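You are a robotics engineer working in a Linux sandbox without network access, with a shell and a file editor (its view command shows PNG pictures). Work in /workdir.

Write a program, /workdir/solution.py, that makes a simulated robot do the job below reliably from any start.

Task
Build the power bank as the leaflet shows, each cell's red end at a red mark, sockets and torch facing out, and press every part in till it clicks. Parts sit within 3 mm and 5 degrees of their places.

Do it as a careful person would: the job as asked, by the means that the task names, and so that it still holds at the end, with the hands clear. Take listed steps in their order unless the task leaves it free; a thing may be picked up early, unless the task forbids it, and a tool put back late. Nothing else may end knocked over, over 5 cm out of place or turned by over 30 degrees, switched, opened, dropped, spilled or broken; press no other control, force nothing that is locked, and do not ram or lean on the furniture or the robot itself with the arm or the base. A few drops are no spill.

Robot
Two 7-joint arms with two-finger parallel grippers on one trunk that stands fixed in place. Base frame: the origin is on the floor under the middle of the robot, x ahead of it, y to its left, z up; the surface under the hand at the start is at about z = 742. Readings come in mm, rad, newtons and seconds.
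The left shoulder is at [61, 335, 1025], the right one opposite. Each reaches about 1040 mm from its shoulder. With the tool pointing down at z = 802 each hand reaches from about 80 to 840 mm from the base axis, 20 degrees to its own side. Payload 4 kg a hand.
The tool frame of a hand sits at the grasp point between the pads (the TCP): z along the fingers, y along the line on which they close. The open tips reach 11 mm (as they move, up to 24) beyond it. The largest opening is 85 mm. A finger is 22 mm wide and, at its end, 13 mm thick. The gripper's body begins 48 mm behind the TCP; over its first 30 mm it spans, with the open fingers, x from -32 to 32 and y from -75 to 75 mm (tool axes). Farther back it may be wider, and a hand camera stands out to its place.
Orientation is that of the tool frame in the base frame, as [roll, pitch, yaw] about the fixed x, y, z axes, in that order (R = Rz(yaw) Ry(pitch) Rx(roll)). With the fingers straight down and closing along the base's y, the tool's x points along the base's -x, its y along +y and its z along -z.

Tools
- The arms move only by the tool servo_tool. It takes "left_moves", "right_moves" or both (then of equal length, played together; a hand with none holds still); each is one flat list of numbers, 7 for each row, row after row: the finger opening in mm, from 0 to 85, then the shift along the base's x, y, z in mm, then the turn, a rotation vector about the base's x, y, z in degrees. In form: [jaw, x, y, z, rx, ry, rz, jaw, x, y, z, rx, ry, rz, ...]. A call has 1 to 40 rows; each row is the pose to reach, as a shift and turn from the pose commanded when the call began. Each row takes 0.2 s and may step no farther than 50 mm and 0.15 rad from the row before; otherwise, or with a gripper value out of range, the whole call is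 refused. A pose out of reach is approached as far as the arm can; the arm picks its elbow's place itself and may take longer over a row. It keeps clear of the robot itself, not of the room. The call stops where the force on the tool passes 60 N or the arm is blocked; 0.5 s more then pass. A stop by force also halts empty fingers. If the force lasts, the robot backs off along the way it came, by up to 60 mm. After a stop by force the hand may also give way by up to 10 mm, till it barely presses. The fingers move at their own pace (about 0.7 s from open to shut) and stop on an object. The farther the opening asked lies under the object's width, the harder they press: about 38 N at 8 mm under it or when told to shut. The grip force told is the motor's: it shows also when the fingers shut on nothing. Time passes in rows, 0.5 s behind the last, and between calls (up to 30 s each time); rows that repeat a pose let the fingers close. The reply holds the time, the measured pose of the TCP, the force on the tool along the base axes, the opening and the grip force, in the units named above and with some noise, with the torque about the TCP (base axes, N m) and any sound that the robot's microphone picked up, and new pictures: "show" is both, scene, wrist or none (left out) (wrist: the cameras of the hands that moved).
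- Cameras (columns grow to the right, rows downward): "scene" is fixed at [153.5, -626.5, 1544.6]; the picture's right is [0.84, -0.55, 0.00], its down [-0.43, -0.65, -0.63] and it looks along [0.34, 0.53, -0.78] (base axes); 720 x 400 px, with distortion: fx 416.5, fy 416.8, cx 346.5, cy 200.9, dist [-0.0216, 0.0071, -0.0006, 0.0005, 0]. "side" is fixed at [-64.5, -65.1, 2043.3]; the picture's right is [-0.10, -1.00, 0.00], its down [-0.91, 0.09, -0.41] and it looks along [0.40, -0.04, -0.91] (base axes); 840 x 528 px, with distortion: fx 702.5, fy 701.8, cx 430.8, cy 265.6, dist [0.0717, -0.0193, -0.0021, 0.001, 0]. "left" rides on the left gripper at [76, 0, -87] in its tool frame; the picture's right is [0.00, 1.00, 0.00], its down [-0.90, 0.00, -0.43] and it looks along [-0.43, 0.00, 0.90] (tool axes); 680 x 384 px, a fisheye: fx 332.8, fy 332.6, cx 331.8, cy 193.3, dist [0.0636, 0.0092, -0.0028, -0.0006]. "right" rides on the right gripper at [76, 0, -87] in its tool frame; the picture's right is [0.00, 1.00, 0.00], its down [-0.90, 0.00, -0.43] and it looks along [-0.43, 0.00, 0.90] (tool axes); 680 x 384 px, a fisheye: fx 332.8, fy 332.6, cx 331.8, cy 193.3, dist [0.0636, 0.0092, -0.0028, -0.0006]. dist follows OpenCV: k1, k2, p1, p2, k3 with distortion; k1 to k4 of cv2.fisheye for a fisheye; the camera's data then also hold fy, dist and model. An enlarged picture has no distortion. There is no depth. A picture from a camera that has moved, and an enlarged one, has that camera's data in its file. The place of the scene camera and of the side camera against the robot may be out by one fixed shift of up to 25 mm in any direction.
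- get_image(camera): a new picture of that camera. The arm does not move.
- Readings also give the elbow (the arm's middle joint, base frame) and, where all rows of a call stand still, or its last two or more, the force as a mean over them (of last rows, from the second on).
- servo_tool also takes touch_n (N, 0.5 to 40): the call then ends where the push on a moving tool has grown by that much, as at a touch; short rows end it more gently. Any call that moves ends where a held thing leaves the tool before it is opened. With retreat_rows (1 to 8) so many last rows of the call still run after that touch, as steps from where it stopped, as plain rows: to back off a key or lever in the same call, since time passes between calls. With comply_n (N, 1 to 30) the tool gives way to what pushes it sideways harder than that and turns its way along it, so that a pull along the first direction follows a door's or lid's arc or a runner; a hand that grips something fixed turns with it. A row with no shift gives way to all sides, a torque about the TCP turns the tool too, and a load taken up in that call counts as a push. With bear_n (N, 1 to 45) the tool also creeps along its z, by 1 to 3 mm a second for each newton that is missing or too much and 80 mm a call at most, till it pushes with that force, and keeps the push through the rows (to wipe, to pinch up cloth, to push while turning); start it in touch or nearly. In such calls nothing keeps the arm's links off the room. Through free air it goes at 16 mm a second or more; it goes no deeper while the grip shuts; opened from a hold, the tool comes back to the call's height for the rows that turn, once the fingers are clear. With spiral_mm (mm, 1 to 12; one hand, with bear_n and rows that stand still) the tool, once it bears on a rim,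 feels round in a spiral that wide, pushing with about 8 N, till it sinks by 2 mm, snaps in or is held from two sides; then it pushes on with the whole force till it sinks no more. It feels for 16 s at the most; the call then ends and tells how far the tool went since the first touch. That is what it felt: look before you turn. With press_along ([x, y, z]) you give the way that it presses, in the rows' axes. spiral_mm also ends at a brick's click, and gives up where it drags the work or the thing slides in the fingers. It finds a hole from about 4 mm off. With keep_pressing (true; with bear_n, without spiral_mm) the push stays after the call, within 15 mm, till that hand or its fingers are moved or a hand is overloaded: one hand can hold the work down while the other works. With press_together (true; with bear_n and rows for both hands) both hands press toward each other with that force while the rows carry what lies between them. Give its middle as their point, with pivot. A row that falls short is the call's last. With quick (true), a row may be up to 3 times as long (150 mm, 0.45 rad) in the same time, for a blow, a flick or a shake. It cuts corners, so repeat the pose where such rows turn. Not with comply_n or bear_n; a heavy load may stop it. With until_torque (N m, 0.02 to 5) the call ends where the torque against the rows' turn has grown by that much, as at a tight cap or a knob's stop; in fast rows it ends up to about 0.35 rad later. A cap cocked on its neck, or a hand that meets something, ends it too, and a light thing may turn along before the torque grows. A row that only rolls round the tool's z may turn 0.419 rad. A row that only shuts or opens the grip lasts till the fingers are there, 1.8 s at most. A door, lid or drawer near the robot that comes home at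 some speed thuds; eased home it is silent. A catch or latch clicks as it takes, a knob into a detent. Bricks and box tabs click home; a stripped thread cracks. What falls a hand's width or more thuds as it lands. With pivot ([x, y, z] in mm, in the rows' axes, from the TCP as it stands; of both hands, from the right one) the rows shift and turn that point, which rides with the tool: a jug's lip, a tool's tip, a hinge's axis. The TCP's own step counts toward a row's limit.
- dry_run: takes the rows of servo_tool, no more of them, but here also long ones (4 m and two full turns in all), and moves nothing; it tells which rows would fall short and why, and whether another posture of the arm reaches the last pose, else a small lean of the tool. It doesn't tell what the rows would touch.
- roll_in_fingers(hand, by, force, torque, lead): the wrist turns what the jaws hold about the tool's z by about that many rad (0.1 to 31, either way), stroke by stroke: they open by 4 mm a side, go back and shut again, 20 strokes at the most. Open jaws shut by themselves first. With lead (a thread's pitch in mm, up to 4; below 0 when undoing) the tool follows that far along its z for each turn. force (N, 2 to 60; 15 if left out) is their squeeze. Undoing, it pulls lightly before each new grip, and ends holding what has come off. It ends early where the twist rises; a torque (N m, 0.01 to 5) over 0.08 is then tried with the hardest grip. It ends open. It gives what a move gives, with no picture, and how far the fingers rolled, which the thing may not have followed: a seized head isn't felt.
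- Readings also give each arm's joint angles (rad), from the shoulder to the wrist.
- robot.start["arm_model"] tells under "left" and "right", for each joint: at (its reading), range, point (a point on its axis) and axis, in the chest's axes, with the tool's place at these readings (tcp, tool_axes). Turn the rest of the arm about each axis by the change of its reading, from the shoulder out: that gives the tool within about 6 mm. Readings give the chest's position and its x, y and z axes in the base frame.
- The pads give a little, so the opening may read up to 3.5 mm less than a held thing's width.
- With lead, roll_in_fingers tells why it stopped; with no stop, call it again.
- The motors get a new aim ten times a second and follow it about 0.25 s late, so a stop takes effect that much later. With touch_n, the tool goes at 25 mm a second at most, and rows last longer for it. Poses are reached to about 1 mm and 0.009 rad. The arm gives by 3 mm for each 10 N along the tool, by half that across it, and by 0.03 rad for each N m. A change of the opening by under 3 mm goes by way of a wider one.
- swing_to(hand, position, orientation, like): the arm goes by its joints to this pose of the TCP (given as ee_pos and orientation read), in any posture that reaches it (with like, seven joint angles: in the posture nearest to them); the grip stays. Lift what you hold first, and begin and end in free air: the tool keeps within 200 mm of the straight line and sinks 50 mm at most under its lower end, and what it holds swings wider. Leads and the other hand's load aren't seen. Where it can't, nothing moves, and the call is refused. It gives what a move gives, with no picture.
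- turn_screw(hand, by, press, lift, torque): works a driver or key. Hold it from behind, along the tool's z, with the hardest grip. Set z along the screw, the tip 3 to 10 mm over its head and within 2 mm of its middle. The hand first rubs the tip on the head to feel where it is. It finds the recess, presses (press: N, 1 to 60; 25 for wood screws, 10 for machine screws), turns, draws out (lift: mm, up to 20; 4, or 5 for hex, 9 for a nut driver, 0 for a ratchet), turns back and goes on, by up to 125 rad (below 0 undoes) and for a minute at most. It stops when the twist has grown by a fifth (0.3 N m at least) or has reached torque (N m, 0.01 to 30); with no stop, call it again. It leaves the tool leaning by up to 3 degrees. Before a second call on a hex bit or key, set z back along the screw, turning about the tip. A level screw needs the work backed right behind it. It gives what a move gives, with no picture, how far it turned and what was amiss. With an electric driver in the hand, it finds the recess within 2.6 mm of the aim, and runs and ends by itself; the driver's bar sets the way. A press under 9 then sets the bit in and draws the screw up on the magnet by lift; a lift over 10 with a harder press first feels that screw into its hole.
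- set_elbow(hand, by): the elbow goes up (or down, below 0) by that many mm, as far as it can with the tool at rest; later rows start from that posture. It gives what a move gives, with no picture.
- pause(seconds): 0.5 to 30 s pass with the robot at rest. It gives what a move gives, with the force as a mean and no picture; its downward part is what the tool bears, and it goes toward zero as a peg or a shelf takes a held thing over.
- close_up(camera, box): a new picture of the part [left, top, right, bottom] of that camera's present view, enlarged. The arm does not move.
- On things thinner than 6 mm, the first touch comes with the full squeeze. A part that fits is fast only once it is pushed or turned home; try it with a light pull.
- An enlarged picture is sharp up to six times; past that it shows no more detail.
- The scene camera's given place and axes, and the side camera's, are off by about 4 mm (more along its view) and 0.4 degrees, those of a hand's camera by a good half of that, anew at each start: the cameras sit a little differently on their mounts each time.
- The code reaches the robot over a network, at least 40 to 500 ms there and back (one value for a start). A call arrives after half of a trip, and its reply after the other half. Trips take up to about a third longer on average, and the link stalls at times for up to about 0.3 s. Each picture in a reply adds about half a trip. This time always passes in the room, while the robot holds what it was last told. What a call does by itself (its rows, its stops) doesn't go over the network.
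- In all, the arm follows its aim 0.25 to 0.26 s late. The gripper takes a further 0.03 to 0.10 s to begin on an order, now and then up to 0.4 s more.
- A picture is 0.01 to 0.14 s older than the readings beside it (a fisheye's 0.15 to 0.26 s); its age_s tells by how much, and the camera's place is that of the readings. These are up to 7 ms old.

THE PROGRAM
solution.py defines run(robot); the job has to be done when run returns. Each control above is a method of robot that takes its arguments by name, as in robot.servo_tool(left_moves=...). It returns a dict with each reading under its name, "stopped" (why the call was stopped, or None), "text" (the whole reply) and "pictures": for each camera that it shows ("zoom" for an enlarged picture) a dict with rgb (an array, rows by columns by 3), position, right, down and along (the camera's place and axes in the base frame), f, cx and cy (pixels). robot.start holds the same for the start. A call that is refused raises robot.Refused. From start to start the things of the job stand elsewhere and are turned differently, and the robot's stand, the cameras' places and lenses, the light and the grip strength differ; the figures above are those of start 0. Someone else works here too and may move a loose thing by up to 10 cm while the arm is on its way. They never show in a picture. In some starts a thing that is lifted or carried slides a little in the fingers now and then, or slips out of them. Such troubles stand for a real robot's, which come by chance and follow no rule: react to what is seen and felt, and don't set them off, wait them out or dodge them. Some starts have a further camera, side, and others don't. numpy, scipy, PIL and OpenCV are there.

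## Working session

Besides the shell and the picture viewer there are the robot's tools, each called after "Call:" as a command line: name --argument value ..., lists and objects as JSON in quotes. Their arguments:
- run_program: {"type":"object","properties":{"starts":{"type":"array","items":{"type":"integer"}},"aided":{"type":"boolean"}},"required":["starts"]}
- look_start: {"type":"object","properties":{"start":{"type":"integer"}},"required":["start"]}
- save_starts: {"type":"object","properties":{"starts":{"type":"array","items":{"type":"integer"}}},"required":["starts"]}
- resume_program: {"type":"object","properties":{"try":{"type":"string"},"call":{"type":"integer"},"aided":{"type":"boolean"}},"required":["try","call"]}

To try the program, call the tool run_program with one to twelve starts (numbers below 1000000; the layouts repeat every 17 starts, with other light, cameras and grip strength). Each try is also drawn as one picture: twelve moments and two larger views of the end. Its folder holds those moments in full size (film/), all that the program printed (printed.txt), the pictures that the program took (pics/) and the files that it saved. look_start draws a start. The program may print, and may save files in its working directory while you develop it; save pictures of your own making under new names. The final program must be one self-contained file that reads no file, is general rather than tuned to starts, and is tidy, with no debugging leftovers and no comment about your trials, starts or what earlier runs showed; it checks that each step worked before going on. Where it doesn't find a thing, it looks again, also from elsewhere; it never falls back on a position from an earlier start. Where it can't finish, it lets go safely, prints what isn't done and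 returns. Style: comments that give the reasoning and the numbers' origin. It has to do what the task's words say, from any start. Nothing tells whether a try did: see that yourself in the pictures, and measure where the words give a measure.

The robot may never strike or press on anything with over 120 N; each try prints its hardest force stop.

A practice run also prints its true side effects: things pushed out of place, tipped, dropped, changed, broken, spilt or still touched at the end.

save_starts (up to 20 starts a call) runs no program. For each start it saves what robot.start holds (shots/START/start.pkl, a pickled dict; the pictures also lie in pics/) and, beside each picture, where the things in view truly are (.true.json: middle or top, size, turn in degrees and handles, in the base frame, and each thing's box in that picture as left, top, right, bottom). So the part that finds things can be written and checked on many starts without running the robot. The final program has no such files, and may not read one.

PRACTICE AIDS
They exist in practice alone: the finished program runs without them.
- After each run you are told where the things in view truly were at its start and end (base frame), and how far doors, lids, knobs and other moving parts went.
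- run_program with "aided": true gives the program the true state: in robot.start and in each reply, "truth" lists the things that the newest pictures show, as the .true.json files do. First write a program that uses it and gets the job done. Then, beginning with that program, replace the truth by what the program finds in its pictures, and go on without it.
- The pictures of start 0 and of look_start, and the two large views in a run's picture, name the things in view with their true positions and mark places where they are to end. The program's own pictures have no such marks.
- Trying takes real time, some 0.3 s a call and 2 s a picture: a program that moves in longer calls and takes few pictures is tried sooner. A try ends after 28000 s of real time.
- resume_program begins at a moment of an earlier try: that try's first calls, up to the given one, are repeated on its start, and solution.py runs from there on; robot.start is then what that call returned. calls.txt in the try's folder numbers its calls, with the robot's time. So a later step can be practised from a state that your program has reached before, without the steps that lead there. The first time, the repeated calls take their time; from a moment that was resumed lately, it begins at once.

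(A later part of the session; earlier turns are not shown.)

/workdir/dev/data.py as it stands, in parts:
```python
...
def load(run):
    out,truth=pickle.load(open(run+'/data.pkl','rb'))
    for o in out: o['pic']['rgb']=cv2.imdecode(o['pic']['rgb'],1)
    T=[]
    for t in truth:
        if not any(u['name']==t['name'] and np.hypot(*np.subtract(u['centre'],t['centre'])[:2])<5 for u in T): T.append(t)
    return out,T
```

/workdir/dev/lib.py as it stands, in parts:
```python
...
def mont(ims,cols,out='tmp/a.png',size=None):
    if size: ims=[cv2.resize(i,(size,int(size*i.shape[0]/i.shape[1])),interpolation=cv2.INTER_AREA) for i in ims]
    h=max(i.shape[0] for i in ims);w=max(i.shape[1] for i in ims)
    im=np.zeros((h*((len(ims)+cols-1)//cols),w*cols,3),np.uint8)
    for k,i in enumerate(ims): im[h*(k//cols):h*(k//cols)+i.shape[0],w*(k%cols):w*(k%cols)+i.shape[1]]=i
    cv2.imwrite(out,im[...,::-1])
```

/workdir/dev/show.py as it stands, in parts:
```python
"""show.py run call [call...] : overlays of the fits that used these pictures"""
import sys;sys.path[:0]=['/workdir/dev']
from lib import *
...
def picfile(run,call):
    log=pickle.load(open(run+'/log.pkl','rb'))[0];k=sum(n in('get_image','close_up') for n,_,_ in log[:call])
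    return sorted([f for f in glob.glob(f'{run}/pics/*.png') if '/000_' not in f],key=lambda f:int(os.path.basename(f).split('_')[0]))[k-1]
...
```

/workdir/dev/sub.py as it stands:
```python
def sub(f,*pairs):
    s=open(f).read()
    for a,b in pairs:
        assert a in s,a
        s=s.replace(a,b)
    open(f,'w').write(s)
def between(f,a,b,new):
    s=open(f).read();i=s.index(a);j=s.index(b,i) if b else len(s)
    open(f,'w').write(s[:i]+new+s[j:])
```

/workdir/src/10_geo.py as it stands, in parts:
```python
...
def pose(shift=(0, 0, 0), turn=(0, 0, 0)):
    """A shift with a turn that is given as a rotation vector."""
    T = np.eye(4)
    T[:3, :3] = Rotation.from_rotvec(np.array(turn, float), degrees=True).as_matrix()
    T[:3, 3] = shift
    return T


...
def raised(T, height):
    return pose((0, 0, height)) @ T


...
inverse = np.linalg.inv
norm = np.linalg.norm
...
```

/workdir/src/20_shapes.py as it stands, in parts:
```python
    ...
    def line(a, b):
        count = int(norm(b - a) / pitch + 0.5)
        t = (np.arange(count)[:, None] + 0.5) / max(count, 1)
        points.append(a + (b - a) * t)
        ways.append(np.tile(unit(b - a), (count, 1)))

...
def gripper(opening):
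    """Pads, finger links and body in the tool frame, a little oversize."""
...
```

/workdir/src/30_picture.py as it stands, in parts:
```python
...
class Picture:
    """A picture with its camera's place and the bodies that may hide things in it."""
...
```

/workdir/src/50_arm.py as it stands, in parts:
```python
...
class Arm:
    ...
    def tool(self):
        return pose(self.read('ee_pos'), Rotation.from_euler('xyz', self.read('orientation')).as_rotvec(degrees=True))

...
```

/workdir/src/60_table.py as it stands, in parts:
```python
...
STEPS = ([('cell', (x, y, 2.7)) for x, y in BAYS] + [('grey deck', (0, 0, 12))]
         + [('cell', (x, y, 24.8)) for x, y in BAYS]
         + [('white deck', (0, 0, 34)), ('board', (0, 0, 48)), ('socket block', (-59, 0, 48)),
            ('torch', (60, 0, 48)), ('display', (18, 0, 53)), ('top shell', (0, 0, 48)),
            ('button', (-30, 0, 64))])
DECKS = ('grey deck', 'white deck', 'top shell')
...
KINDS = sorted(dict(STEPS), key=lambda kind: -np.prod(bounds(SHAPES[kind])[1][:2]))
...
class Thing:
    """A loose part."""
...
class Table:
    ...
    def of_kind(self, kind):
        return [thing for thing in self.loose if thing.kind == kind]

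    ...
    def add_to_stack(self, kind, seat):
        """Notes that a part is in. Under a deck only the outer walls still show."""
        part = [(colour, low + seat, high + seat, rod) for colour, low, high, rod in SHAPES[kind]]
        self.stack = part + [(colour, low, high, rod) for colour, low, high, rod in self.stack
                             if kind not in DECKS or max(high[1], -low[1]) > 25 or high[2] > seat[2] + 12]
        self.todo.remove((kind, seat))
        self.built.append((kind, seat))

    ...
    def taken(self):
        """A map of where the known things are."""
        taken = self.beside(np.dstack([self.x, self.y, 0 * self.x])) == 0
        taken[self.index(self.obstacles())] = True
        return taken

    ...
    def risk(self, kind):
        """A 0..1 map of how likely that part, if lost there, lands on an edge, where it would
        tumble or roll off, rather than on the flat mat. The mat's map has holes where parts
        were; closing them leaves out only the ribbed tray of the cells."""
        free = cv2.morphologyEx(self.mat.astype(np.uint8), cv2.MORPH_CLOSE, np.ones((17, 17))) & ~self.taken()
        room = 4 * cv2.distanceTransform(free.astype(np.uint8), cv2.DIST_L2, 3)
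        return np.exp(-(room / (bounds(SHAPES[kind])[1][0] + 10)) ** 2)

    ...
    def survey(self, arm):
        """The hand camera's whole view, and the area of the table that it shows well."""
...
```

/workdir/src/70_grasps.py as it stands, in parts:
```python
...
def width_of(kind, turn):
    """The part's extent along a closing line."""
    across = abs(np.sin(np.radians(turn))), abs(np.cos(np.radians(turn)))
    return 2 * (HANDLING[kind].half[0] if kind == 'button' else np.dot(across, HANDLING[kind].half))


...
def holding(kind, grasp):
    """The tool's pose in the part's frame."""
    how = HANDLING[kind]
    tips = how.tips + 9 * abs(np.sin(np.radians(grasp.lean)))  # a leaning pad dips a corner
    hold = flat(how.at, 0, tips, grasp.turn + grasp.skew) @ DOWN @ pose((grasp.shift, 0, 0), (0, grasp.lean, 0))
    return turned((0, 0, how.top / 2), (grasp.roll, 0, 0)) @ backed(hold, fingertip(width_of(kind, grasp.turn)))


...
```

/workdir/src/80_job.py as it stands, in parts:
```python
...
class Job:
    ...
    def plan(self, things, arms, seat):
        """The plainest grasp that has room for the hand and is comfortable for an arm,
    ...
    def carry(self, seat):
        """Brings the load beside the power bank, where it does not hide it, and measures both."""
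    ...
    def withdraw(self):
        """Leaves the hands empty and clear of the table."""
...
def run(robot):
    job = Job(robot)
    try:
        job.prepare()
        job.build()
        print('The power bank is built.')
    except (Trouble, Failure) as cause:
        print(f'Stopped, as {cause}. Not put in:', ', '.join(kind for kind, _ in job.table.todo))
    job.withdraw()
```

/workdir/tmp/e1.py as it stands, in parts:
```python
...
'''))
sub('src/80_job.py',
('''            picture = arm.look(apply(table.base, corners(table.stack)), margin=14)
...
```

Call:
run_program --starts '[166,167,168,169,170,171,172,173,174,175,176,177]'

```text
start 166: the program ran to its end; ended at 363 s after 151 calls; force stops 0; side effects: pb cell8 is still touched; picture: runs/020_start166/film.png
truly, at the start (base frame, mm): blue bottom shell middle [324.0, -35.0, 751.0], turned 10.0 degrees; green cell middle [347.0, 275.0, 755.0], turned -85.0 degrees; green cell middle [397.0, 279.0, 755.0], turned 95.0 degrees; green cell middle [458.0, 284.0, 758.0], turned 26.0 degrees; green cell middle [606.0, 149.0, 751.0], turned -104.0 degrees; grey cell deck middle [445.0, -17.0, 756.0], turned -89.0 degrees; green cell middle [291.0, 186.0, 751.0], turned 90.0 degrees; green cell middle [384.0, 156.0, 755.0], turned 95.0 degrees; green cell middle [501.0, 215.0, 758.0], turned -16.0 degrees; green cell middle [513.0, 98.0, 751.0], turned 155.0 degrees; white board deck middle [595.0, 12.0, 751.0], turned -91.0 degrees; green charger board middle [482.0, -245.0, 747.0], turned 178.0 degrees; black socket block middle [371.0, -319.0, 747.0], turned -137.0 degrees; yellow torch middle [317.0, -138.0, 748.0], turned 55.0 degrees; charge display middle [383.0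, -372.0, 746.0], turned 136.0 degrees; blue top shell middle [541.0, -163.0, 752.0], turned -172.0 degrees
truly, at the end (base frame, mm): blue bottom shell middle [324.0, -35.0, 751.0], turned 10.0 degrees; green cell middle [347.0, 275.0, 755.0], turned -85.0 degrees; green cell middle [397.0, 279.0, 755.0], turned 95.0 degrees; green cell middle [458.0, 284.0, 758.0], turned 26.0 degrees; green cell middle [606.0, 149.0, 751.0], turned -104.0 degrees; grey cell deck middle [445.0, -17.0, 756.0], turned -89.0 degrees; green cell middle [291.0, 186.0, 751.0], turned 90.0 degrees; green cell middle [384.0, 156.0, 755.0], turned 95.0 degrees; green cell middle [501.0, 215.0, 758.0], turned -16.0 degrees; green cell middle [513.0, 98.0, 763.0], turned 155.0 degrees; white board deck middle [595.0, 12.0, 751.0], turned -91.0 degrees; green charger board middle [482.0, -245.0, 747.0], turned 178.0 degrees; black socket block middle [371.0, -319.0, 747.0], turned -137.0 degrees; yellow torch middle [317.0, -138.0, 748.0], turned 55.0 degrees; charge display middle [383.0, -372.0, 746.0], turned 136.0 degrees; blue top shell middle [541.0, -163.0, 752.0], turned -172.0 degrees
*a, **k)
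             ~^^^^^^^^^^^^^^^
  File "solution.py", line 1539, in install
    self.carry(seat)
    ~~~~~~~~~~^^^^^^
  File "solution.py", line 1618, in g
    try: r = f(self, *a, **k)
             ~^^^^^^^^^^^^^^^
  File "solution.py", line 1419, in carry
    self.ferry(cheapest(views))
    ~~~~~~~~~~^^^^^^^^^^^^^^^^^
  File "solution.py", line 1402, in ferry
    stops = [via] * (sum(legs) > norm((there - here)[:2]) + 8)  # else it lies on the straight way
            ~~~~~~^~~~~~~~~~~~~~~~~~~~~~~~~~~~~~~~~~~~~~~~~~~~
TypeError: can't multiply sequence by non-int of type 'numpy.bool'

start 167: the program ran to its end; ended at 446 s after 169 calls; force stops 0; side effects: pb cell5 is still touched; picture: runs/020_start167/film.png
truly, at the start (base frame, mm): blue bottom shell middle [397.0, -97.0, 751.0], turned -95.0 degrees; green cell middle [334.0, 234.0, 753.0], turned 164.0 degrees; green cell middle [466.0, 322.0, 749.0], turned 6.0 degrees; green cell middle [480.0, 210.0, 755.0], turned 90.0 degrees; green cell middle [552.0, 265.0, 754.0], turned -136.0 degrees; grey cell deck middle [664.0, 135.0, 756.0], turned -104.0 degrees; green cell middle [346.0, 134.0, 754.0], turned 57.0 degrees; green cell middle [430.0, 120.0, 755.0], turned -90.0 degrees; green cell middle [480.0, 120.0, 755.0], turned -90.0 degrees; green cell middle [597.0, 59.0, 751.0], turned 52.0 degrees; white board deck middle [635.0, -67.0, 751.0], turned -88.0 degrees; green charger board middle [597.0, -392.0, 747.0], turned 156.0 degrees; black socket block middle [439.0, 11.0, 747.0], turned -64.0 degrees; yellow torch middle [558.0, -122.0, 748.0], turned 170.0 degrees; charge display middle [553.0, -322.0, 747.0], turned 20.0 degrees; blue top shell middle [417.0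, -268.0, 752.0], turned 177.0 degrees
truly, at the end (base frame, mm): blue bottom shell middle [397.0, -97.0, 751.0], turned -95.0 degrees; green cell middle [334.0, 234.0, 753.0], turned 164.0 degrees; green cell middle [466.0, 322.0, 749.0], turned 6.0 degrees; green cell middle [480.0, 210.0, 755.0], turned 90.0 degrees; green cell middle [552.0, 265.0, 754.0], turned -136.0 degrees; grey cell deck middle [664.0, 135.0, 756.0], turned -104.0 degrees; green cell middle [345.0, 133.0, 765.0], turned 56.0 degrees; green cell middle [430.0, 120.0, 755.0], turned -90.0 degrees; green cell middle [480.0, 120.0, 755.0], turned -90.0 degrees; green cell middle [597.0, 59.0, 751.0], turned 52.0 degrees; white board deck middle [635.0, -67.0, 751.0], turned -88.0 degrees; green charger board middle [597.0, -392.0, 747.0], turned 156.0 degrees; black socket block middle [439.0, 11.0, 747.0], turned -64.0 degrees; yellow torch middle [558.0, -122.0, 748.0], turned 170.0 degrees; charge display middle [553.0, -322.0, 747.0], turned 20.0 degrees; blue top shell middle [417.0, -268.0, 752.0], turned 177.0 degrees
*a, **k)
             ~^^^^^^^^^^^^^^^
  File "solution.py", line 1539, in install
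    self.carry(seat)
    ~~~~~~~~~~^^^^^^
  File "solution.py", line 1618, in g
    try: r = f(self, *a, **k)
             ~^^^^^^^^^^^^^^^
  File "solution.py", line 1419, in carry
    self.ferry(cheapest(views))
    ~~~~~~~~~~^^^^^^^^^^^^^^^^^
  File "solution.py", line 1402, in ferry
    stops = [via] * (sum(legs) > norm((there - here)[:2]) + 8)  # else it lies on the straight way
            ~~~~~~^~~~~~~~~~~~~~~~~~~~~~~~~~~~~~~~~~~~~~~~~~~~
TypeError: can't multiply sequence by non-int of type 'numpy.bool'

start 168: the program ran to its end; ended at 341 s after 148 calls; force stops 0; side effects: pb cell8 is still touched; picture: runs/020_start168/film.png
truly, at the start (base frame, mm): blue bottom shell middle [440.0, 8.0, 751.0], turned 91.0 degrees; green cell middle [304.0, 269.0, 756.0], turned -142.0 degrees; green cell middle [377.0, 277.0, 755.0], turned 95.0 degrees; green cell middle [426.0, 281.0, 755.0], turned 95.0 degrees; green cell middle [476.0, 286.0, 755.0], turned -85.0 degrees; grey cell deck middle [566.0, -37.0, 756.0], turned 0.0 degrees; green cell middle [296.0, 44.0, 751.0], turned -14.0 degrees; green cell middle [385.0, 187.0, 755.0], turned -85.0 degrees; green cell middle [434.0, 192.0, 755.0], turned -85.0 degrees; green cell middle [500.0, 139.0, 754.0], turned -79.0 degrees; white board deck middle [572.0, 108.0, 751.0], turned -101.0 degrees; green charger board middle [308.0, -130.0, 747.0], turned -120.0 degrees; black socket block middle [367.0, -41.0, 747.0], turned 102.0 degrees; yellow torch middle [475.0, -179.0, 748.0], turned 171.0 degrees; charge display middle [312.0, -226.0, 747.0], turned 158.0 degrees; blue top shell middle [439.0, -328.0, 752.0], turned -150.0 degrees
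truly, at the end (base frame, mm): blue bottom shell middle [441.0, 8.0, 751.0], turned 91.0 degrees; green cell middle [304.0, 269.0, 756.0], turned -142.0 degrees; green cell middle [377.0, 277.0, 755.0], turned 95.0 degrees; green cell middle [426.0, 281.0, 755.0], turned 95.0 degrees; green cell middle [476.0, 286.0, 755.0], turned -85.0 degrees; grey cell deck middle [566.0, -37.0, 756.0], turned 0.0 degrees; green cell middle [296.0, 44.0, 751.0], turned -14.0 degrees; green cell middle [385.0, 187.0, 755.0], turned -85.0 degrees; green cell middle [435.0, 192.0, 755.0], turned -85.0 degrees; green cell middle [501.0, 137.0, 765.0], turned -79.0 degrees; white board deck middle [572.0, 108.0, 751.0], turned -101.0 degrees; green charger board middle [308.0, -130.0, 747.0], turned -120.0 degrees; black socket block middle [367.0, -41.0, 747.0], turned 102.0 degrees; yellow torch middle [475.0, -179.0, 748.0], turned 171.0 degrees; charge display middle [312.0, -226.0, 747.0], turned 158.0 degrees; blue top shell middle [439.0, -328.0, 752.0], turned -150.0 degrees
*a, **k)
             ~^^^^^^^^^^^^^^^
  File "solution.py", line 1539, in install
    self.carry(seat)
    ~~~~~~~~~~^^^^^^
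  File "solution.py", line 1618, in g
    try: r = f(self, *a, **k)
             ~^^^^^^^^^^^^^^^
  File "solution.py", line 1419, in carry
    self.ferry(cheapest(views))
    ~~~~~~~~~~^^^^^^^^^^^^^^^^^
  File "solution.py", line 1402, in ferry
    stops = [via] * (sum(legs) > norm((there - here)[:2]) + 8)  # else it lies on the straight way
            ~~~~~~^~~~~~~~~~~~~~~~~~~~~~~~~~~~~~~~~~~~~~~~~~~~
TypeError: can't multiply sequence by non-int of type 'numpy.bool'

start 169: the program ran to its end; ended at 413 s after 186 calls; force stops 0; side effects: pb cell5 is still touched; picture: runs/020_start169/film.png
truly, at the start (base frame, mm): blue bottom shell middle [482.0, -27.0, 751.0], turned 5.0 degrees; green cell middle [332.0, 207.0, 751.0], turned -102.0 degrees; green cell middle [430.0, 210.0, 755.0], turned 90.0 degrees; green cell middle [480.0, 210.0, 755.0], turned 90.0 degrees; green cell middle [572.0, 167.0, 754.0], turned 152.0 degrees; grey cell deck middle [625.0, -311.0, 756.0], turned 91.0 degrees; green cell middle [399.0, 83.0, 755.0], turned 179.0 degrees; green cell middle [468.0, 32.0, 751.0], turned -5.0 degrees; green cell middle [480.0, 120.0, 755.0], turned -90.0 degrees; green cell middle [564.0, 116.0, 755.0], turned -172.0 degrees; white board deck middle [613.0, -29.0, 751.0], turned -101.0 degrees; green charger board middle [354.0, -5.0, 747.0], turned 66.0 degrees; black socket block middle [386.0, -439.0, 745.0], turned -2.0 degrees; yellow torch middle [428.0, -316.0, 748.0], turned 110.0 degrees; charge display middle [456.0, -112.0, 747.0], turned 102.0 degrees; blue top shell middle [531.0, -319.0, 752.0], turned -99.0 degrees
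truly, at the end (base frame, mm): blue bottom shell middle [482.0, -27.0, 751.0], turned 5.0 degrees; green cell middle [332.0, 207.0, 751.0], turned -102.0 degrees; green cell middle [430.0, 210.0, 755.0], turned 90.0 degrees; green cell middle [480.0, 210.0, 755.0], turned 90.0 degrees; green cell middle [572.0, 167.0, 754.0], turned 152.0 degrees; grey cell deck middle [625.0, -311.0, 756.0], turned 91.0 degrees; green cell middle [399.0, 83.0, 766.0], turned 179.0 degrees; green cell middle [468.0, 32.0, 751.0], turned -5.0 degrees; green cell middle [480.0, 120.0, 755.0], turned -90.0 degrees; green cell middle [564.0, 116.0, 755.0], turned -172.0 degrees; white board deck middle [613.0, -29.0, 751.0], turned -101.0 degrees; green charger board middle [354.0, -5.0, 747.0], turned 66.0 degrees; black socket block middle [386.0, -439.0, 745.0], turned -2.0 degrees; yellow torch middle [428.0, -316.0, 748.0], turned 110.0 degrees; charge display middle [456.0, -112.0, 747.0], turned 102.0 degrees; blue top shell middle [531.0, -319.0, 752.0], turned -99.0 degrees
*a, **k)
             ~^^^^^^^^^^^^^^^
  File "solution.py", line 1539, in install
    self.carry(seat)
    ~~~~~~~~~~^^^^^^
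  File "solution.py", line 1618, in g
    try: r = f(self, *a, **k)
             ~^^^^^^^^^^^^^^^
  File "solution.py", line 1419, in carry
    self.ferry(cheapest(views))
    ~~~~~~~~~~^^^^^^^^^^^^^^^^^
  File "solution.py", line 1402, in ferry
    stops = [via] * (sum(legs) > norm((there - here)[:2]) + 8)  # else it lies on the straight way
            ~~~~~~^~~~~~~~~~~~~~~~~~~~~~~~~~~~~~~~~~~~~~~~~~~~
TypeError: can't multiply sequence by non-int of type 'numpy.bool'

start 170: the program ran to its end; ended at 381 s after 161 calls; force stops 0; side effects: pb cell7 is still touched; picture: runs/020_start170/film.png
truly, at the start (base frame, mm): blue bottom shell middle [385.0, -175.0, 751.0], turned -150.0 degrees; green cell middle [398.0, 325.0, 749.0], turned -3.0 degrees; green cell middle [467.0, 191.0, 755.0], turned 77.0 degrees; green cell middle [522.0, 180.0, 758.0], turned 148.0 degrees; green cell middle [629.0, 131.0, 751.0], turned -113.0 degrees; grey cell deck middle [510.0, -110.0, 756.0], turned -90.0 degrees; green cell middle [365.0, 139.0, 757.0], turned -28.0 degrees; green cell middle [424.0, 111.0, 755.0], turned -103.0 degrees; green cell middle [473.0, 100.0, 755.0], turned -103.0 degrees; green cell middle [521.0, 89.0, 755.0], turned 77.0 degrees; white board deck middle [596.0, -121.0, 751.0], turned -89.0 degrees; green charger board middle [392.0, -451.0, 747.0], turned -134.0 degrees; black socket block middle [482.0, -447.0, 747.0], turned 51.0 degrees; yellow torch middle [503.0, -214.0, 748.0], turned -10.0 degrees; charge display middle [338.0, -269.0, 747.0], turned -103.0 degrees; blue top shell middle [494.0, -336.0, 752.0], turned 158.0 degrees
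truly, at the end (base frame, mm): blue bottom shell middle [385.0, -175.0, 751.0], turned -150.0 degrees; green cell middle [398.0, 325.0, 749.0], turned -3.0 degrees; green cell middle [467.0, 191.0, 755.0], turned 77.0 degrees; green cell middle [522.0, 180.0, 758.0], turned 148.0 degrees; green cell middle [629.0, 131.0, 751.0], turned -113.0 degrees; grey cell deck middle [510.0, -110.0, 756.0], turned -90.0 degrees; green cell middle [365.0, 139.0, 757.0], turned -28.0 degrees; green cell middle [424.0, 111.0, 755.0], turned -103.0 degrees; green cell middle [473.0, 99.0, 766.0], turned -103.0 degrees; green cell middle [521.0, 89.0, 755.0], turned 77.0 degrees; white board deck middle [596.0, -121.0, 751.0], turned -89.0 degrees; green charger board middle [392.0, -451.0, 747.0], turned -134.0 degrees; black socket block middle [482.0, -447.0, 747.0], turned 51.0 degrees; yellow torch middle [503.0, -214.0, 748.0], turned -10.0 degrees; charge display middle [338.0, -269.0, 747.0], turned -103.0 degrees; blue top shell middle [494.0, -336.0, 752.0], turned 158.0 degrees
*a, **k)
             ~^^^^^^^^^^^^^^^
  File "solution.py", line 1539, in install
    self.carry(seat)
    ~~~~~~~~~~^^^^^^
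  File "solution.py", line 1618, in g
    try: r = f(self, *a, **k)
             ~^^^^^^^^^^^^^^^
  File "solution.py", line 1419, in carry
    self.ferry(cheapest(views))
    ~~~~~~~~~~^^^^^^^^^^^^^^^^^
  File "solution.py", line 1402, in ferry
    stops = [via] * (sum(legs) > norm((there - here)[:2]) + 8)  # else it lies on the straight way
            ~~~~~~^~~~~~~~~~~~~~~~~~~~~~~~~~~~~~~~~~~~~~~~~~~~
TypeError: can't multiply sequence by non-int of type 'numpy.bool'

start 171: the program ran to its end; ended at 346 s after 152 calls; force stops 0; side effects: pb cell7 is still touched; picture: runs/020_start171/film.png
truly, at the start (base frame, mm): blue bottom shell middle [339.0, -65.0, 751.0], turned -90.0 degrees; green cell middle [301.0, 210.0, 755.0], turned 1.0 degrees; green cell middle [327.0, 355.0, 749.0], turned 20.0 degrees; green cell middle [463.0, 221.0, 758.0], turned -129.0 degrees; green cell middle [566.0, 197.0, 751.0], turned -43.0 degrees; grey cell deck middle [452.0, -62.0, 756.0], turned -88.0 degrees; green cell middle [309.0, 50.0, 751.0], turned -11.0 degrees; green cell middle [380.0, 120.0, 755.0], turned -90.0 degrees; green cell middle [437.0, 92.0, 757.0], turned 69.0 degrees; green cell middle [579.0, 109.0, 751.0], turned 5.0 degrees; white board deck middle [558.0, 3.0, 751.0], turned 88.0 degrees; green charger board middle [414.0, -253.0, 747.0], turned 138.0 degrees; black socket block middle [564.0, -348.0, 747.0], turned 161.0 degrees; yellow torch middle [533.0, -133.0, 748.0], turned -99.0 degrees; charge display middle [320.0, -192.0, 747.0], turned -83.0 degrees; blue top shell middle [455.0, -400.0, 752.0], turned -130.0 degrees
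truly, at the end (base frame, mm): blue bottom shell middle [339.0, -65.0, 751.0], turned -90.0 degrees; green cell middle [301.0, 210.0, 755.0], turned 1.0 degrees; green cell middle [327.0, 355.0, 749.0], turned 20.0 degrees; green cell middle [463.0, 221.0, 758.0], turned -129.0 degrees; green cell middle [566.0, 197.0, 751.0], turned -43.0 degrees; grey cell deck middle [452.0, -62.0, 756.0], turned -88.0 degrees; green cell middle [309.0, 50.0, 751.0], turned -11.0 degrees; green cell middle [380.0, 120.0, 755.0], turned -90.0 degrees; green cell middle [436.0, 91.0, 770.0], turned 69.0 degrees; green cell middle [579.0, 109.0, 751.0], turned 5.0 degrees; white board deck middle [558.0, 3.0, 751.0], turned 88.0 degrees; green charger board middle [414.0, -253.0, 747.0], turned 138.0 degrees; black socket block middle [564.0, -348.0, 747.0], turned 161.0 degrees; yellow torch middle [533.0, -133.0, 748.0], turned -99.0 degrees; charge display middle [320.0, -192.0, 747.0], turned -83.0 degrees; blue top shell middle [455.0, -400.0, 752.0], turned -130.0 degrees
*a, **k)
             ~^^^^^^^^^^^^^^^
  File "solution.py", line 1539, in install
    self.carry(seat)
    ~~~~~~~~~~^^^^^^
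  File "solution.py", line 1618, in g
    try: r = f(self, *a, **k)
             ~^^^^^^^^^^^^^^^
  File "solution.py", line 1419, in carry
    self.ferry(cheapest(views))
    ~~~~~~~~~~^^^^^^^^^^^^^^^^^
  File "solution.py", line 1402, in ferry
    stops = [via] * (sum(legs) > norm((there - here)[:2]) + 8)  # else it lies on the straight way
            ~~~~~~^~~~~~~~~~~~~~~~~~~~~~~~~~~~~~~~~~~~~~~~~~~~
TypeError: can't multiply sequence by non-int of type 'numpy.bool'

start 172: the program ran to its end; ended at 351 s after 146 calls; force stops 0; side effects: pb cell5 is still touched; picture: runs/020_start172/film.png
truly, at the start (base frame, mm): blue bottom shell middle [347.0, -56.0, 751.0], turned 88.0 degrees; green cell middle [373.0, 185.0, 755.0], turned -89.0 degrees; green cell middle [423.0, 186.0, 755.0], turned 91.0 degrees; green cell middle [350.0, 319.0, 749.0], turned 129.0 degrees; green cell middle [529.0, 245.0, 754.0], turned 47.0 degrees; grey cell deck middle [466.0, -86.0, 756.0], turned 90.0 degrees; green cell middle [375.0, 95.0, 755.0], turned -89.0 degrees; green cell middle [425.0, 96.0, 755.0], turned -89.0 degrees; green cell middle [514.0, 11.0, 751.0], turned 22.0 degrees; green cell middle [640.0, 169.0, 751.0], turned -24.0 degrees; white board deck middle [603.0, 28.0, 751.0], turned -91.0 degrees; green charger board middle [600.0, -198.0, 747.0], turned 47.0 degrees; black socket block middle [404.0, -75.0, 747.0], turned 15.0 degrees; yellow torch middle [467.0, -200.0, 748.0], turned 99.0 degrees; charge display middle [364.0, -299.0, 747.0], turned -122.0 degrees; blue top shell middle [514.0, -299.0, 752.0], turned 14.0 degrees
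truly, at the end (base frame, mm): blue bottom shell middle [347.0, -56.0, 751.0], turned 88.0 degrees; green cell middle [373.0, 185.0, 755.0], turned -89.0 degrees; green cell middle [423.0, 186.0, 755.0], turned 91.0 degrees; green cell middle [350.0, 319.0, 749.0], turned 129.0 degrees; green cell middle [529.0, 245.0, 754.0], turned 47.0 degrees; grey cell deck middle [466.0, -86.0, 756.0], turned 90.0 degrees; green cell middle [375.0, 94.0, 767.0], turned -89.0 degrees; green cell middle [425.0, 96.0, 755.0], turned -89.0 degrees; green cell middle [514.0, 11.0, 751.0], turned 22.0 degrees; green cell middle [640.0, 169.0, 751.0], turned -24.0 degrees; white board deck middle [603.0, 28.0, 751.0], turned -91.0 degrees; green charger board middle [600.0, -198.0, 747.0], turned 47.0 degrees; black socket block middle [404.0, -75.0, 747.0], turned 15.0 degrees; yellow torch middle [467.0, -200.0, 748.0], turned 99.0 degrees; charge display middle [364.0, -299.0, 747.0], turned -122.0 degrees; blue top shell middle [514.0, -299.0, 752.0], turned 14.0 degrees
*a, **k)
             ~^^^^^^^^^^^^^^^
  File "solution.py", line 1539, in install
    self.carry(seat)
    ~~~~~~~~~~^^^^^^
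  File "solution.py", line 1618, in g
    try: r = f(self, *a, **k)
             ~^^^^^^^^^^^^^^^
  File "solution.py", line 1419, in carry
    self.ferry(cheapest(views))
    ~~~~~~~~~~^^^^^^^^^^^^^^^^^
  File "solution.py", line 1402, in ferry
    stops = [via] * (sum(legs) > norm((there - here)[:2]) + 8)  # else it lies on the straight way
            ~~~~~~^~~~~~~~~~~~~~~~~~~~~~~~~~~~~~~~~~~~~~~~~~~~
TypeError: can't multiply sequence by non-int of type 'numpy.bool'

start 173: the program ran to its end; ended at 353 s after 161 calls; force stops 0; side effects: pb cell7 is still touched; picture: runs/020_start173/film.png
truly, at the start (base frame, mm): blue bottom shell middle [350.0, 23.0, 751.0], turned -98.0 degrees; green cell middle [330.0, 296.0, 755.0], turned -97.0 degrees; green cell middle [380.0, 290.0, 755.0], turned 83.0 degrees; green cell middle [444.0, 276.0, 758.0], turned 127.0 degrees; green cell middle [567.0, 181.0, 751.0], turned 32.0 degrees; grey cell deck middle [457.0, -2.0, 756.0], turned -111.0 degrees; green cell middle [319.0, 207.0, 755.0], turned -97.0 degrees; green cell middle [387.0, 180.0, 755.0], turned 58.0 degrees; green cell middle [443.0, 113.0, 751.0], turned -4.0 degrees; green cell middle [467.0, 187.0, 755.0], turned 83.0 degrees; white board deck middle [568.0, 28.0, 751.0], turned -91.0 degrees; green charger board middle [340.0, -303.0, 747.0], turned 9.0 degrees; black socket block middle [275.0, 90.0, 747.0], turned 127.0 degrees; yellow torch middle [409.0, -111.0, 748.0], turned 26.0 degrees; charge display middle [417.0, -248.0, 747.0], turned -151.0 degrees; blue top shell middle [641.0, -240.0, 751.0], turned 39.0 degrees
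truly, at the end (base frame, mm): blue bottom shell middle [350.0, 23.0, 751.0], turned -98.0 degrees; green cell middle [330.0, 296.0, 755.0], turned -97.0 degrees; green cell middle [380.0, 290.0, 755.0], turned 83.0 degrees; green cell middle [444.0, 276.0, 758.0], turned 127.0 degrees; green cell middle [567.0, 181.0, 751.0], turned 32.0 degrees; grey cell deck middle [457.0, -2.0, 756.0], turned -111.0 degrees; green cell middle [319.0, 207.0, 755.0], turned -97.0 degrees; green cell middle [387.0, 180.0, 755.0], turned 58.0 degrees; green cell middle [443.0, 113.0, 763.0], turned -4.0 degrees; green cell middle [467.0, 187.0, 755.0], turned 83.0 degrees; white board deck middle [568.0, 28.0, 751.0], turned -91.0 degrees; green charger board middle [340.0, -303.0, 747.0], turned 9.0 degrees; black socket block middle [275.0, 90.0, 747.0], turned 127.0 degrees; yellow torch middle [409.0, -111.0, 748.0], turned 26.0 degrees; charge display middle [417.0, -248.0, 747.0], turned -151.0 degrees; blue top shell middle [641.0, -240.0, 751.0], turned 39.0 degrees
*a, **k)
             ~^^^^^^^^^^^^^^^
  File "solution.py", line 1539, in install
    self.carry(seat)
    ~~~~~~~~~~^^^^^^
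  File "solution.py", line 1618, in g
    try: r = f(self, *a, **k)
             ~^^^^^^^^^^^^^^^
  File "solution.py", line 1419, in carry
    self.ferry(cheapest(views))
    ~~~~~~~~~~^^^^^^^^^^^^^^^^^
  File "solution.py", line 1402, in ferry
    stops = [via] * (sum(legs) > norm((there - here)[:2]) + 8)  # else it lies on the straight way
            ~~~~~~^~~~~~~~~~~~~~~~~~~~~~~~~~~~~~~~~~~~~~~~~~~~
TypeError: can't multiply sequence by non-int of type 'numpy.bool'

start 174: the program ran to its end; ended at 364 s after 149 calls; force stops 0; side effects: pb cell7 is still touched; picture: runs/020_start174/film.png
truly, at the start (base frame, mm): blue bottom shell middle [251.0, -150.0, 751.0], turned -81.0 degrees; green cell middle [241.0, 236.0, 753.0], turned 134.0 degrees; green cell middle [371.0, 404.0, 749.0], turned 138.0 degrees; green cell middle [394.0, 275.0, 755.0], turned 84.0 degrees; green cell middle [465.0, 312.0, 755.0], turned 163.0 degrees; grey cell deck middle [421.0, -7.0, 756.0], turned -92.0 degrees; green cell middle [259.0, 152.0, 755.0], turned -117.0 degrees; green cell middle [335.0, 191.0, 755.0], turned -96.0 degrees; green cell middle [384.0, 185.0, 755.0], turned -96.0 degrees; green cell middle [417.0, 128.0, 754.0], turned -91.0 degrees; white board deck middle [527.0, 11.0, 751.0], turned -87.0 degrees; green charger board middle [328.0, -319.0, 747.0], turned 103.0 degrees; black socket block middle [467.0, -388.0, 745.0], turned 113.0 degrees; yellow torch middle [325.0, -126.0, 748.0], turned 40.0 degrees; charge display middle [345.0, -18.0, 747.0], turned 59.0 degrees; blue top shell middle [437.0, -209.0, 752.0], turned 65.0 degrees
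truly, at the end (base frame, mm): blue bottom shell middle [251.0, -150.0, 751.0], turned -81.0 degrees; green cell middle [241.0, 236.0, 753.0], turned 134.0 degrees; green cell middle [371.0, 404.0, 749.0], turned 138.0 degrees; green cell middle [394.0, 275.0, 755.0], turned 84.0 degrees; green cell middle [465.0, 312.0, 755.0], turned 163.0 degrees; grey cell deck middle [421.0, -7.0, 756.0], turned -92.0 degrees; green cell middle [259.0, 152.0, 755.0], turned -117.0 degrees; green cell middle [334.0, 191.0, 755.0], turned -96.0 degrees; green cell middle [384.0, 185.0, 767.0], turned -96.0 degrees; green cell middle [417.0, 128.0, 754.0], turned -91.0 degrees; white board deck middle [527.0, 11.0, 751.0], turned -87.0 degrees; green charger board middle [328.0, -319.0, 747.0], turned 103.0 degrees; black socket block middle [467.0, -388.0, 745.0], turned 113.0 degrees; yellow torch middle [325.0, -126.0, 748.0], turned 40.0 degrees; charge display middle [345.0, -18.0, 747.0], turned 59.0 degrees; blue top shell middle [437.0, -209.0, 752.0], turned 65.0 degrees
*a, **k)
             ~^^^^^^^^^^^^^^^
  File "solution.py", line 1539, in install
    self.carry(seat)
    ~~~~~~~~~~^^^^^^
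  File "solution.py", line 1618, in g
    try: r = f(self, *a, **k)
             ~^^^^^^^^^^^^^^^
  File "solution.py", line 1419, in carry
    self.ferry(cheapest(views))
    ~~~~~~~~~~^^^^^^^^^^^^^^^^^
  File "solution.py", line 1402, in ferry
    stops = [via] * (sum(legs) > norm((there - here)[:2]) + 8)  # else it lies on the straight way
            ~~~~~~^~~~~~~~~~~~~~~~~~~~~~~~~~~~~~~~~~~~~~~~~~~~
TypeError: can't multiply sequence by non-int of type 'numpy.bool'

start 175: the program ran to its end; ended at 361 s after 156 calls; force stops 0; side effects: pb cell7 is still touched; picture: runs/020_start175/film.png
truly, at the start (base frame, mm): blue bottom shell middle [282.0, -20.0, 751.0], turned -99.0 degrees; green cell middle [255.0, 251.0, 756.0], turned 153.0 degrees; green cell middle [308.0, 363.0, 749.0], turned -10.0 degrees; green cell middle [358.0, 311.0, 755.0], turned -85.0 degrees; green cell middle [302.0, 409.0, 749.0], turned -145.0 degrees; grey cell deck middle [425.0, -62.0, 756.0], turned 84.0 degrees; green cell middle [280.0, 170.0, 755.0], turned -90.0 degrees; green cell middle [330.0, 170.0, 755.0], turned -90.0 degrees; green cell middle [380.0, 170.0, 755.0], turned -90.0 degrees; green cell middle [530.0, 98.0, 751.0], turned 178.0 degrees; white board deck middle [524.0, -10.0, 751.0], turned -98.0 degrees; green charger board middle [276.0, -187.0, 747.0], turned 15.0 degrees; black socket block middle [494.0, -391.0, 745.0], turned 52.0 degrees; yellow torch middle [412.0, -163.0, 748.0], turned -88.0 degrees; charge display middle [358.0, -334.0, 747.0], turned -20.0 degrees; blue top shell middle [484.0, -294.0, 752.0], turned -33.0 degrees
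truly, at the end (base frame, mm): blue bottom shell middle [282.0, -20.0, 751.0], turned -99.0 degrees; green cell middle [255.0, 251.0, 756.0], turned 153.0 degrees; green cell middle [308.0, 363.0, 749.0], turned -10.0 degrees; green cell middle [358.0, 311.0, 755.0], turned -85.0 degrees; green cell middle [302.0, 409.0, 749.0], turned -145.0 degrees; grey cell deck middle [425.0, -62.0, 756.0], turned 84.0 degrees; green cell middle [280.0, 170.0, 755.0], turned -90.0 degrees; green cell middle [330.0, 170.0, 755.0], turned -90.0 degrees; green cell middle [380.0, 170.0, 768.0], turned -91.0 degrees; green cell middle [530.0, 98.0, 751.0], turned 178.0 degrees; white board deck middle [524.0, -10.0, 751.0], turned -98.0 degrees; green charger board middle [276.0, -187.0, 747.0], turned 15.0 degrees; black socket block middle [494.0, -391.0, 745.0], turned 52.0 degrees; yellow torch middle [412.0, -163.0, 748.0], turned -88.0 degrees; charge display middle [358.0, -334.0, 747.0], turned -20.0 degrees; blue top shell middle [484.0, -294.0, 752.0], turned -33.0 degrees
*a, **k)
             ~^^^^^^^^^^^^^^^
  File "solution.py", line 1539, in install
    self.carry(seat)
    ~~~~~~~~~~^^^^^^
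  File "solution.py", line 1618, in g
    try: r = f(self, *a, **k)
             ~^^^^^^^^^^^^^^^
  File "solution.py", line 1419, in carry
    self.ferry(cheapest(views))
    ~~~~~~~~~~^^^^^^^^^^^^^^^^^
  File "solution.py", line 1402, in ferry
    stops = [via] * (sum(legs) > norm((there - here)[:2]) + 8)  # else it lies on the straight way
            ~~~~~~^~~~~~~~~~~~~~~~~~~~~~~~~~~~~~~~~~~~~~~~~~~~
TypeError: can't multiply sequence by non-int of type 'numpy.bool'

start 176: the program ran to its end; ended at 357 s after 153 calls; force stops 0; side effects: pb cell6 is still touched; picture: runs/020_start176/film.png
truly, at the start (base frame, mm): blue bottom shell middle [298.0, 46.0, 751.0], turned -95.0 degrees; green cell middle [324.0, 475.0, 749.0], turned -66.0 degrees; green cell middle [380.0, 392.0, 755.0], turned 90.0 degrees; green cell middle [436.0, 402.0, 755.0], turned 70.0 degrees; green cell middle [599.0, 399.0, 751.0], turned -142.0 degrees; grey cell deck middle [468.0, 128.0, 756.0], turned -80.0 degrees; green cell middle [282.0, 281.0, 753.0], turned -157.0 degrees; green cell middle [380.0, 270.0, 755.0], turned -90.0 degrees; green cell middle [432.0, 288.0, 757.0], turned 119.0 degrees; green cell middle [480.0, 270.0, 755.0], turned 90.0 degrees; white board deck middle [571.0, 194.0, 751.0], turned -96.0 degrees; green charger board middle [381.0, 156.0, 747.0], turned -102.0 degrees; black socket block middle [511.0, -50.0, 747.0], turned 13.0 degrees; yellow torch middle [384.0, 1.0, 748.0], turned -103.0 degrees; charge display middle [355.0, -76.0, 747.0], turned -166.0 degrees; blue top shell middle [431.0, -188.0, 752.0], turned 121.0 degrees
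truly, at the end (base frame, mm): blue bottom shell middle [298.0, 46.0, 751.0], turned -95.0 degrees; green cell middle [324.0, 475.0, 749.0], turned -66.0 degrees; green cell middle [380.0, 392.0, 755.0], turned 90.0 degrees; green cell middle [436.0, 402.0, 755.0], turned 70.0 degrees; green cell middle [599.0, 399.0, 751.0], turned -142.0 degrees; grey cell deck middle [468.0, 128.0, 756.0], turned -80.0 degrees; green cell middle [282.0, 281.0, 753.0], turned -157.0 degrees; green cell middle [381.0, 270.0, 768.0], turned -90.0 degrees; green cell middle [432.0, 288.0, 757.0], turned 119.0 degrees; green cell middle [480.0, 270.0, 755.0], turned 90.0 degrees; white board deck middle [571.0, 194.0, 751.0], turned -96.0 degrees; green charger board middle [381.0, 156.0, 747.0], turned -102.0 degrees; black socket block middle [511.0, -50.0, 747.0], turned 13.0 degrees; yellow torch middle [384.0, 1.0, 748.0], turned -103.0 degrees; charge display middle [355.0, -76.0, 747.0], turned -166.0 degrees; blue top shell middle [431.0, -188.0, 752.0], turned 121.0 degrees
*a, **k)
             ~^^^^^^^^^^^^^^^
  File "solution.py", line 1539, in install
    self.carry(seat)
    ~~~~~~~~~~^^^^^^
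  File "solution.py", line 1618, in g
    try: r = f(self, *a, **k)
             ~^^^^^^^^^^^^^^^
  File "solution.py", line 1419, in carry
    self.ferry(cheapest(views))
    ~~~~~~~~~~^^^^^^^^^^^^^^^^^
  File "solution.py", line 1402, in ferry
    stops = [via] * (sum(legs) > norm((there - here)[:2]) + 8)  # else it lies on the straight way
            ~~~~~~^~~~~~~~~~~~~~~~~~~~~~~~~~~~~~~~~~~~~~~~~~~~
TypeError: can't multiply sequence by non-int of type 'numpy.bool'

start 177: the program ran to its end; ended at 365 s after 162 calls; force stops 0; side effects: pb cell7 is still touched; picture: runs/020_start177/film.png
truly, at the start (base frame, mm): blue bottom shell middle [320.0, -58.0, 751.0], turned -94.0 degrees; green cell middle [253.0, 221.0, 751.0], turned -48.0 degrees; green cell middle [393.0, 235.0, 755.0], turned 86.0 degrees; green cell middle [443.0, 232.0, 755.0], turned 86.0 degrees; green cell middle [461.0, 188.0, 755.0], turned -7.0 degrees; grey cell deck middle [405.0, -165.0, 756.0], turned 85.0 degrees; green cell middle [225.0, -58.0, 751.0], turned 134.0 degrees; green cell middle [371.0, 165.0, 757.0], turned -52.0 degrees; green cell middle [334.0, 64.0, 751.0], turned 0.0 degrees; green cell middle [519.0, 84.0, 751.0], turned -170.0 degrees; white board deck middle [521.0, -76.0, 751.0], turned -97.0 degrees; green charger board middle [378.0, -305.0, 747.0], turned -154.0 degrees; black socket block middle [302.0, -428.0, 745.0], turned 116.0 degrees; yellow torch middle [392.0, -43.0, 748.0], turned 104.0 degrees; charge display middle [315.0, -218.0, 747.0], turned 157.0 degrees; blue top shell middle [505.0, -298.0, 752.0], turned -95.0 degrees
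truly, at the end (base frame, mm): blue bottom shell middle [320.0, -58.0, 751.0], turned -94.0 degrees; green cell middle [253.0, 221.0, 751.0], turned -48.0 degrees; green cell middle [393.0, 235.0, 755.0], turned 86.0 degrees; green cell middle [443.0, 232.0, 755.0], turned 86.0 degrees; green cell middle [461.0, 188.0, 755.0], turned -7.0 degrees; grey cell deck middle [405.0, -165.0, 756.0], turned 85.0 degrees; green cell middle [225.0, -58.0, 751.0], turned 134.0 degrees; green cell middle [371.0, 165.0, 757.0], turned -52.0 degrees; green cell middle [334.0, 64.0, 765.0], turned 0.0 degrees; green cell middle [519.0, 84.0, 751.0], turned -170.0 degrees; white board deck middle [521.0, -76.0, 751.0], turned -97.0 degrees; green charger board middle [378.0, -305.0, 747.0], turned -154.0 degrees; black socket block middle [302.0, -428.0, 745.0], turned 116.0 degrees; yellow torch middle [392.0, -43.0, 748.0], turned 104.0 degrees; charge display middle [315.0, -218.0, 747.0], turned 157.0 degrees; blue top shell middle [505.0, -298.0, 752.0], turned -95.0 degrees
*a, **k)
             ~^^^^^^^^^^^^^^^
  File "solution.py", line 1539, in install
    self.carry(seat)
    ~~~~~~~~~~^^^^^^
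  File "solution.py", line 1618, in g
    try: r = f(self, *a, **k)
             ~^^^^^^^^^^^^^^^
  File "solution.py", line 1419, in carry
    self.ferry(cheapest(views))
    ~~~~~~~~~~^^^^^^^^^^^^^^^^^
  File "solution.py", line 1402, in ferry
    stops = [via] * (sum(legs) > norm((there - here)[:2]) + 8)  # else it lies on the straight way
            ~~~~~~^~~~~~~~~~~~~~~~~~~~~~~~~~~~~~~~~~~~~~~~~~~~
TypeError: can't multiply sequence by non-int of type 'numpy.bool'
```

```bash
cd /workdir && cat > tmp/e3.py <<'E'
import sys;sys.path[:0]=['/workdir/dev']
from sub import *
sub('src/80_job.py',("            stops = [via] * (sum(legs) > norm((there - here)[:2]) + 8)  # else it lies on the straight way",
"            stops = [via] if sum(legs) > norm((there - here)[:2]) + 8 else []  # not one on the straight way"),
('''for kind, _ in job.table.todo))
    job.withdraw()''','''for kind, _ in job.table.todo))
    finally:
        job.withdraw()'''))
E
python3 tmp/e3.py; cat > dev/troute.py <<'E'
import sys;sys.path[:0]=['/workdir/dev']
from show import *
import time
ims=[]
for run in sys.argv[1:]:
    run=glob.glob('/workdir/runs/'+run)[0];log,F=pickle.load(open(run+'/log.pkl','rb'));s=int(run.split('start')[1])%17
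    class R: start=pickle.load(open(f'/workdir/shots/{s}/start.pkl','rb'))
    job=Job(R);t=job.table;job.check_both=lambda:0
    lens=R.start['pictures']['left']
    for i,(n,k,r) in enumerate(log):
        if n=='get_image':
            side=k['camera'];a=job.arms[side=='left'];a.reply=log[i-1][2];d=dict(R.start['pictures'][side]);d['rgb']=cv2.imread(picfile(run,i+1))[...,::-1].copy()
            a.look=lambda a=a,d=d:Picture(d,a.tool@a.mount,[(gripper(85),a.tool)],1);t.survey(a)
    t.base=[f for f in F if f['name']=='bottom shell' and f['m']>.8][-1]['T']
    for f in F:
        if f['m']>.6 and f['name'] in KINDS and not any(norm((f['T']-o.pose)[:2,3])<10 for o in t.loose): t.loose.append(Thing(f['name'],f['T']))
    im=np.dstack([(t.risk('cell')*120).astype(np.uint8)]*3);im[t.taken()]=(200,200,200);im=cv2.resize(im,None,fx=3,fy=3,interpolation=0)
    px=lambda p:(int((p[0]-150)*.75),int((p[1]+600)*.75))
    for kind,seat in STEPS:
        thing,arm,g=job.plan(t.of_kind(kind),job.arms,seat);job.arm=arm;t.loose.remove(thing)
        arm.aim=raised(thing.pose@holding(kind,g),12);arm.load=(kind,inverse(holding(kind,g)));arm.width=width_of(kind,g.turn);arm.jaw=0
        def travel(T): cv2.line(im,px(arm.aim[:2,3]),px(T[:2,3]),(0,255,0) if kind=='cell' else (255,255,0) if kind in DECKS else (0,200,255),1);arm.aim=T
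        job.travel=travel;t0=time.time();job.carry(seat);cv2.circle(im,px(arm.aim[:2,3]),3,(255,0,0),-1);t.add_to_stack(kind,seat)
    print(time.time()-t0);ims.append(np.rot90(im[:, ::1][50:830,30:420])[:, ::-1].copy())
mont(ims,2)
E
python3 dev/troute.py 020_start166 020_start169 020_start174 020_start176
```

```text
0.480914831161499Traceback (most recent call last):
  File "/workdir/dev/troute.py", line 20, in <module>
    thing,arm,g=job.plan(t.of_kind(kind),job.arms,seat);job.arm=arm;t.loose.remove(thing)
    ^^^^^^^^^^^
TypeError: cannot unpack non-iterable NoneType object
```

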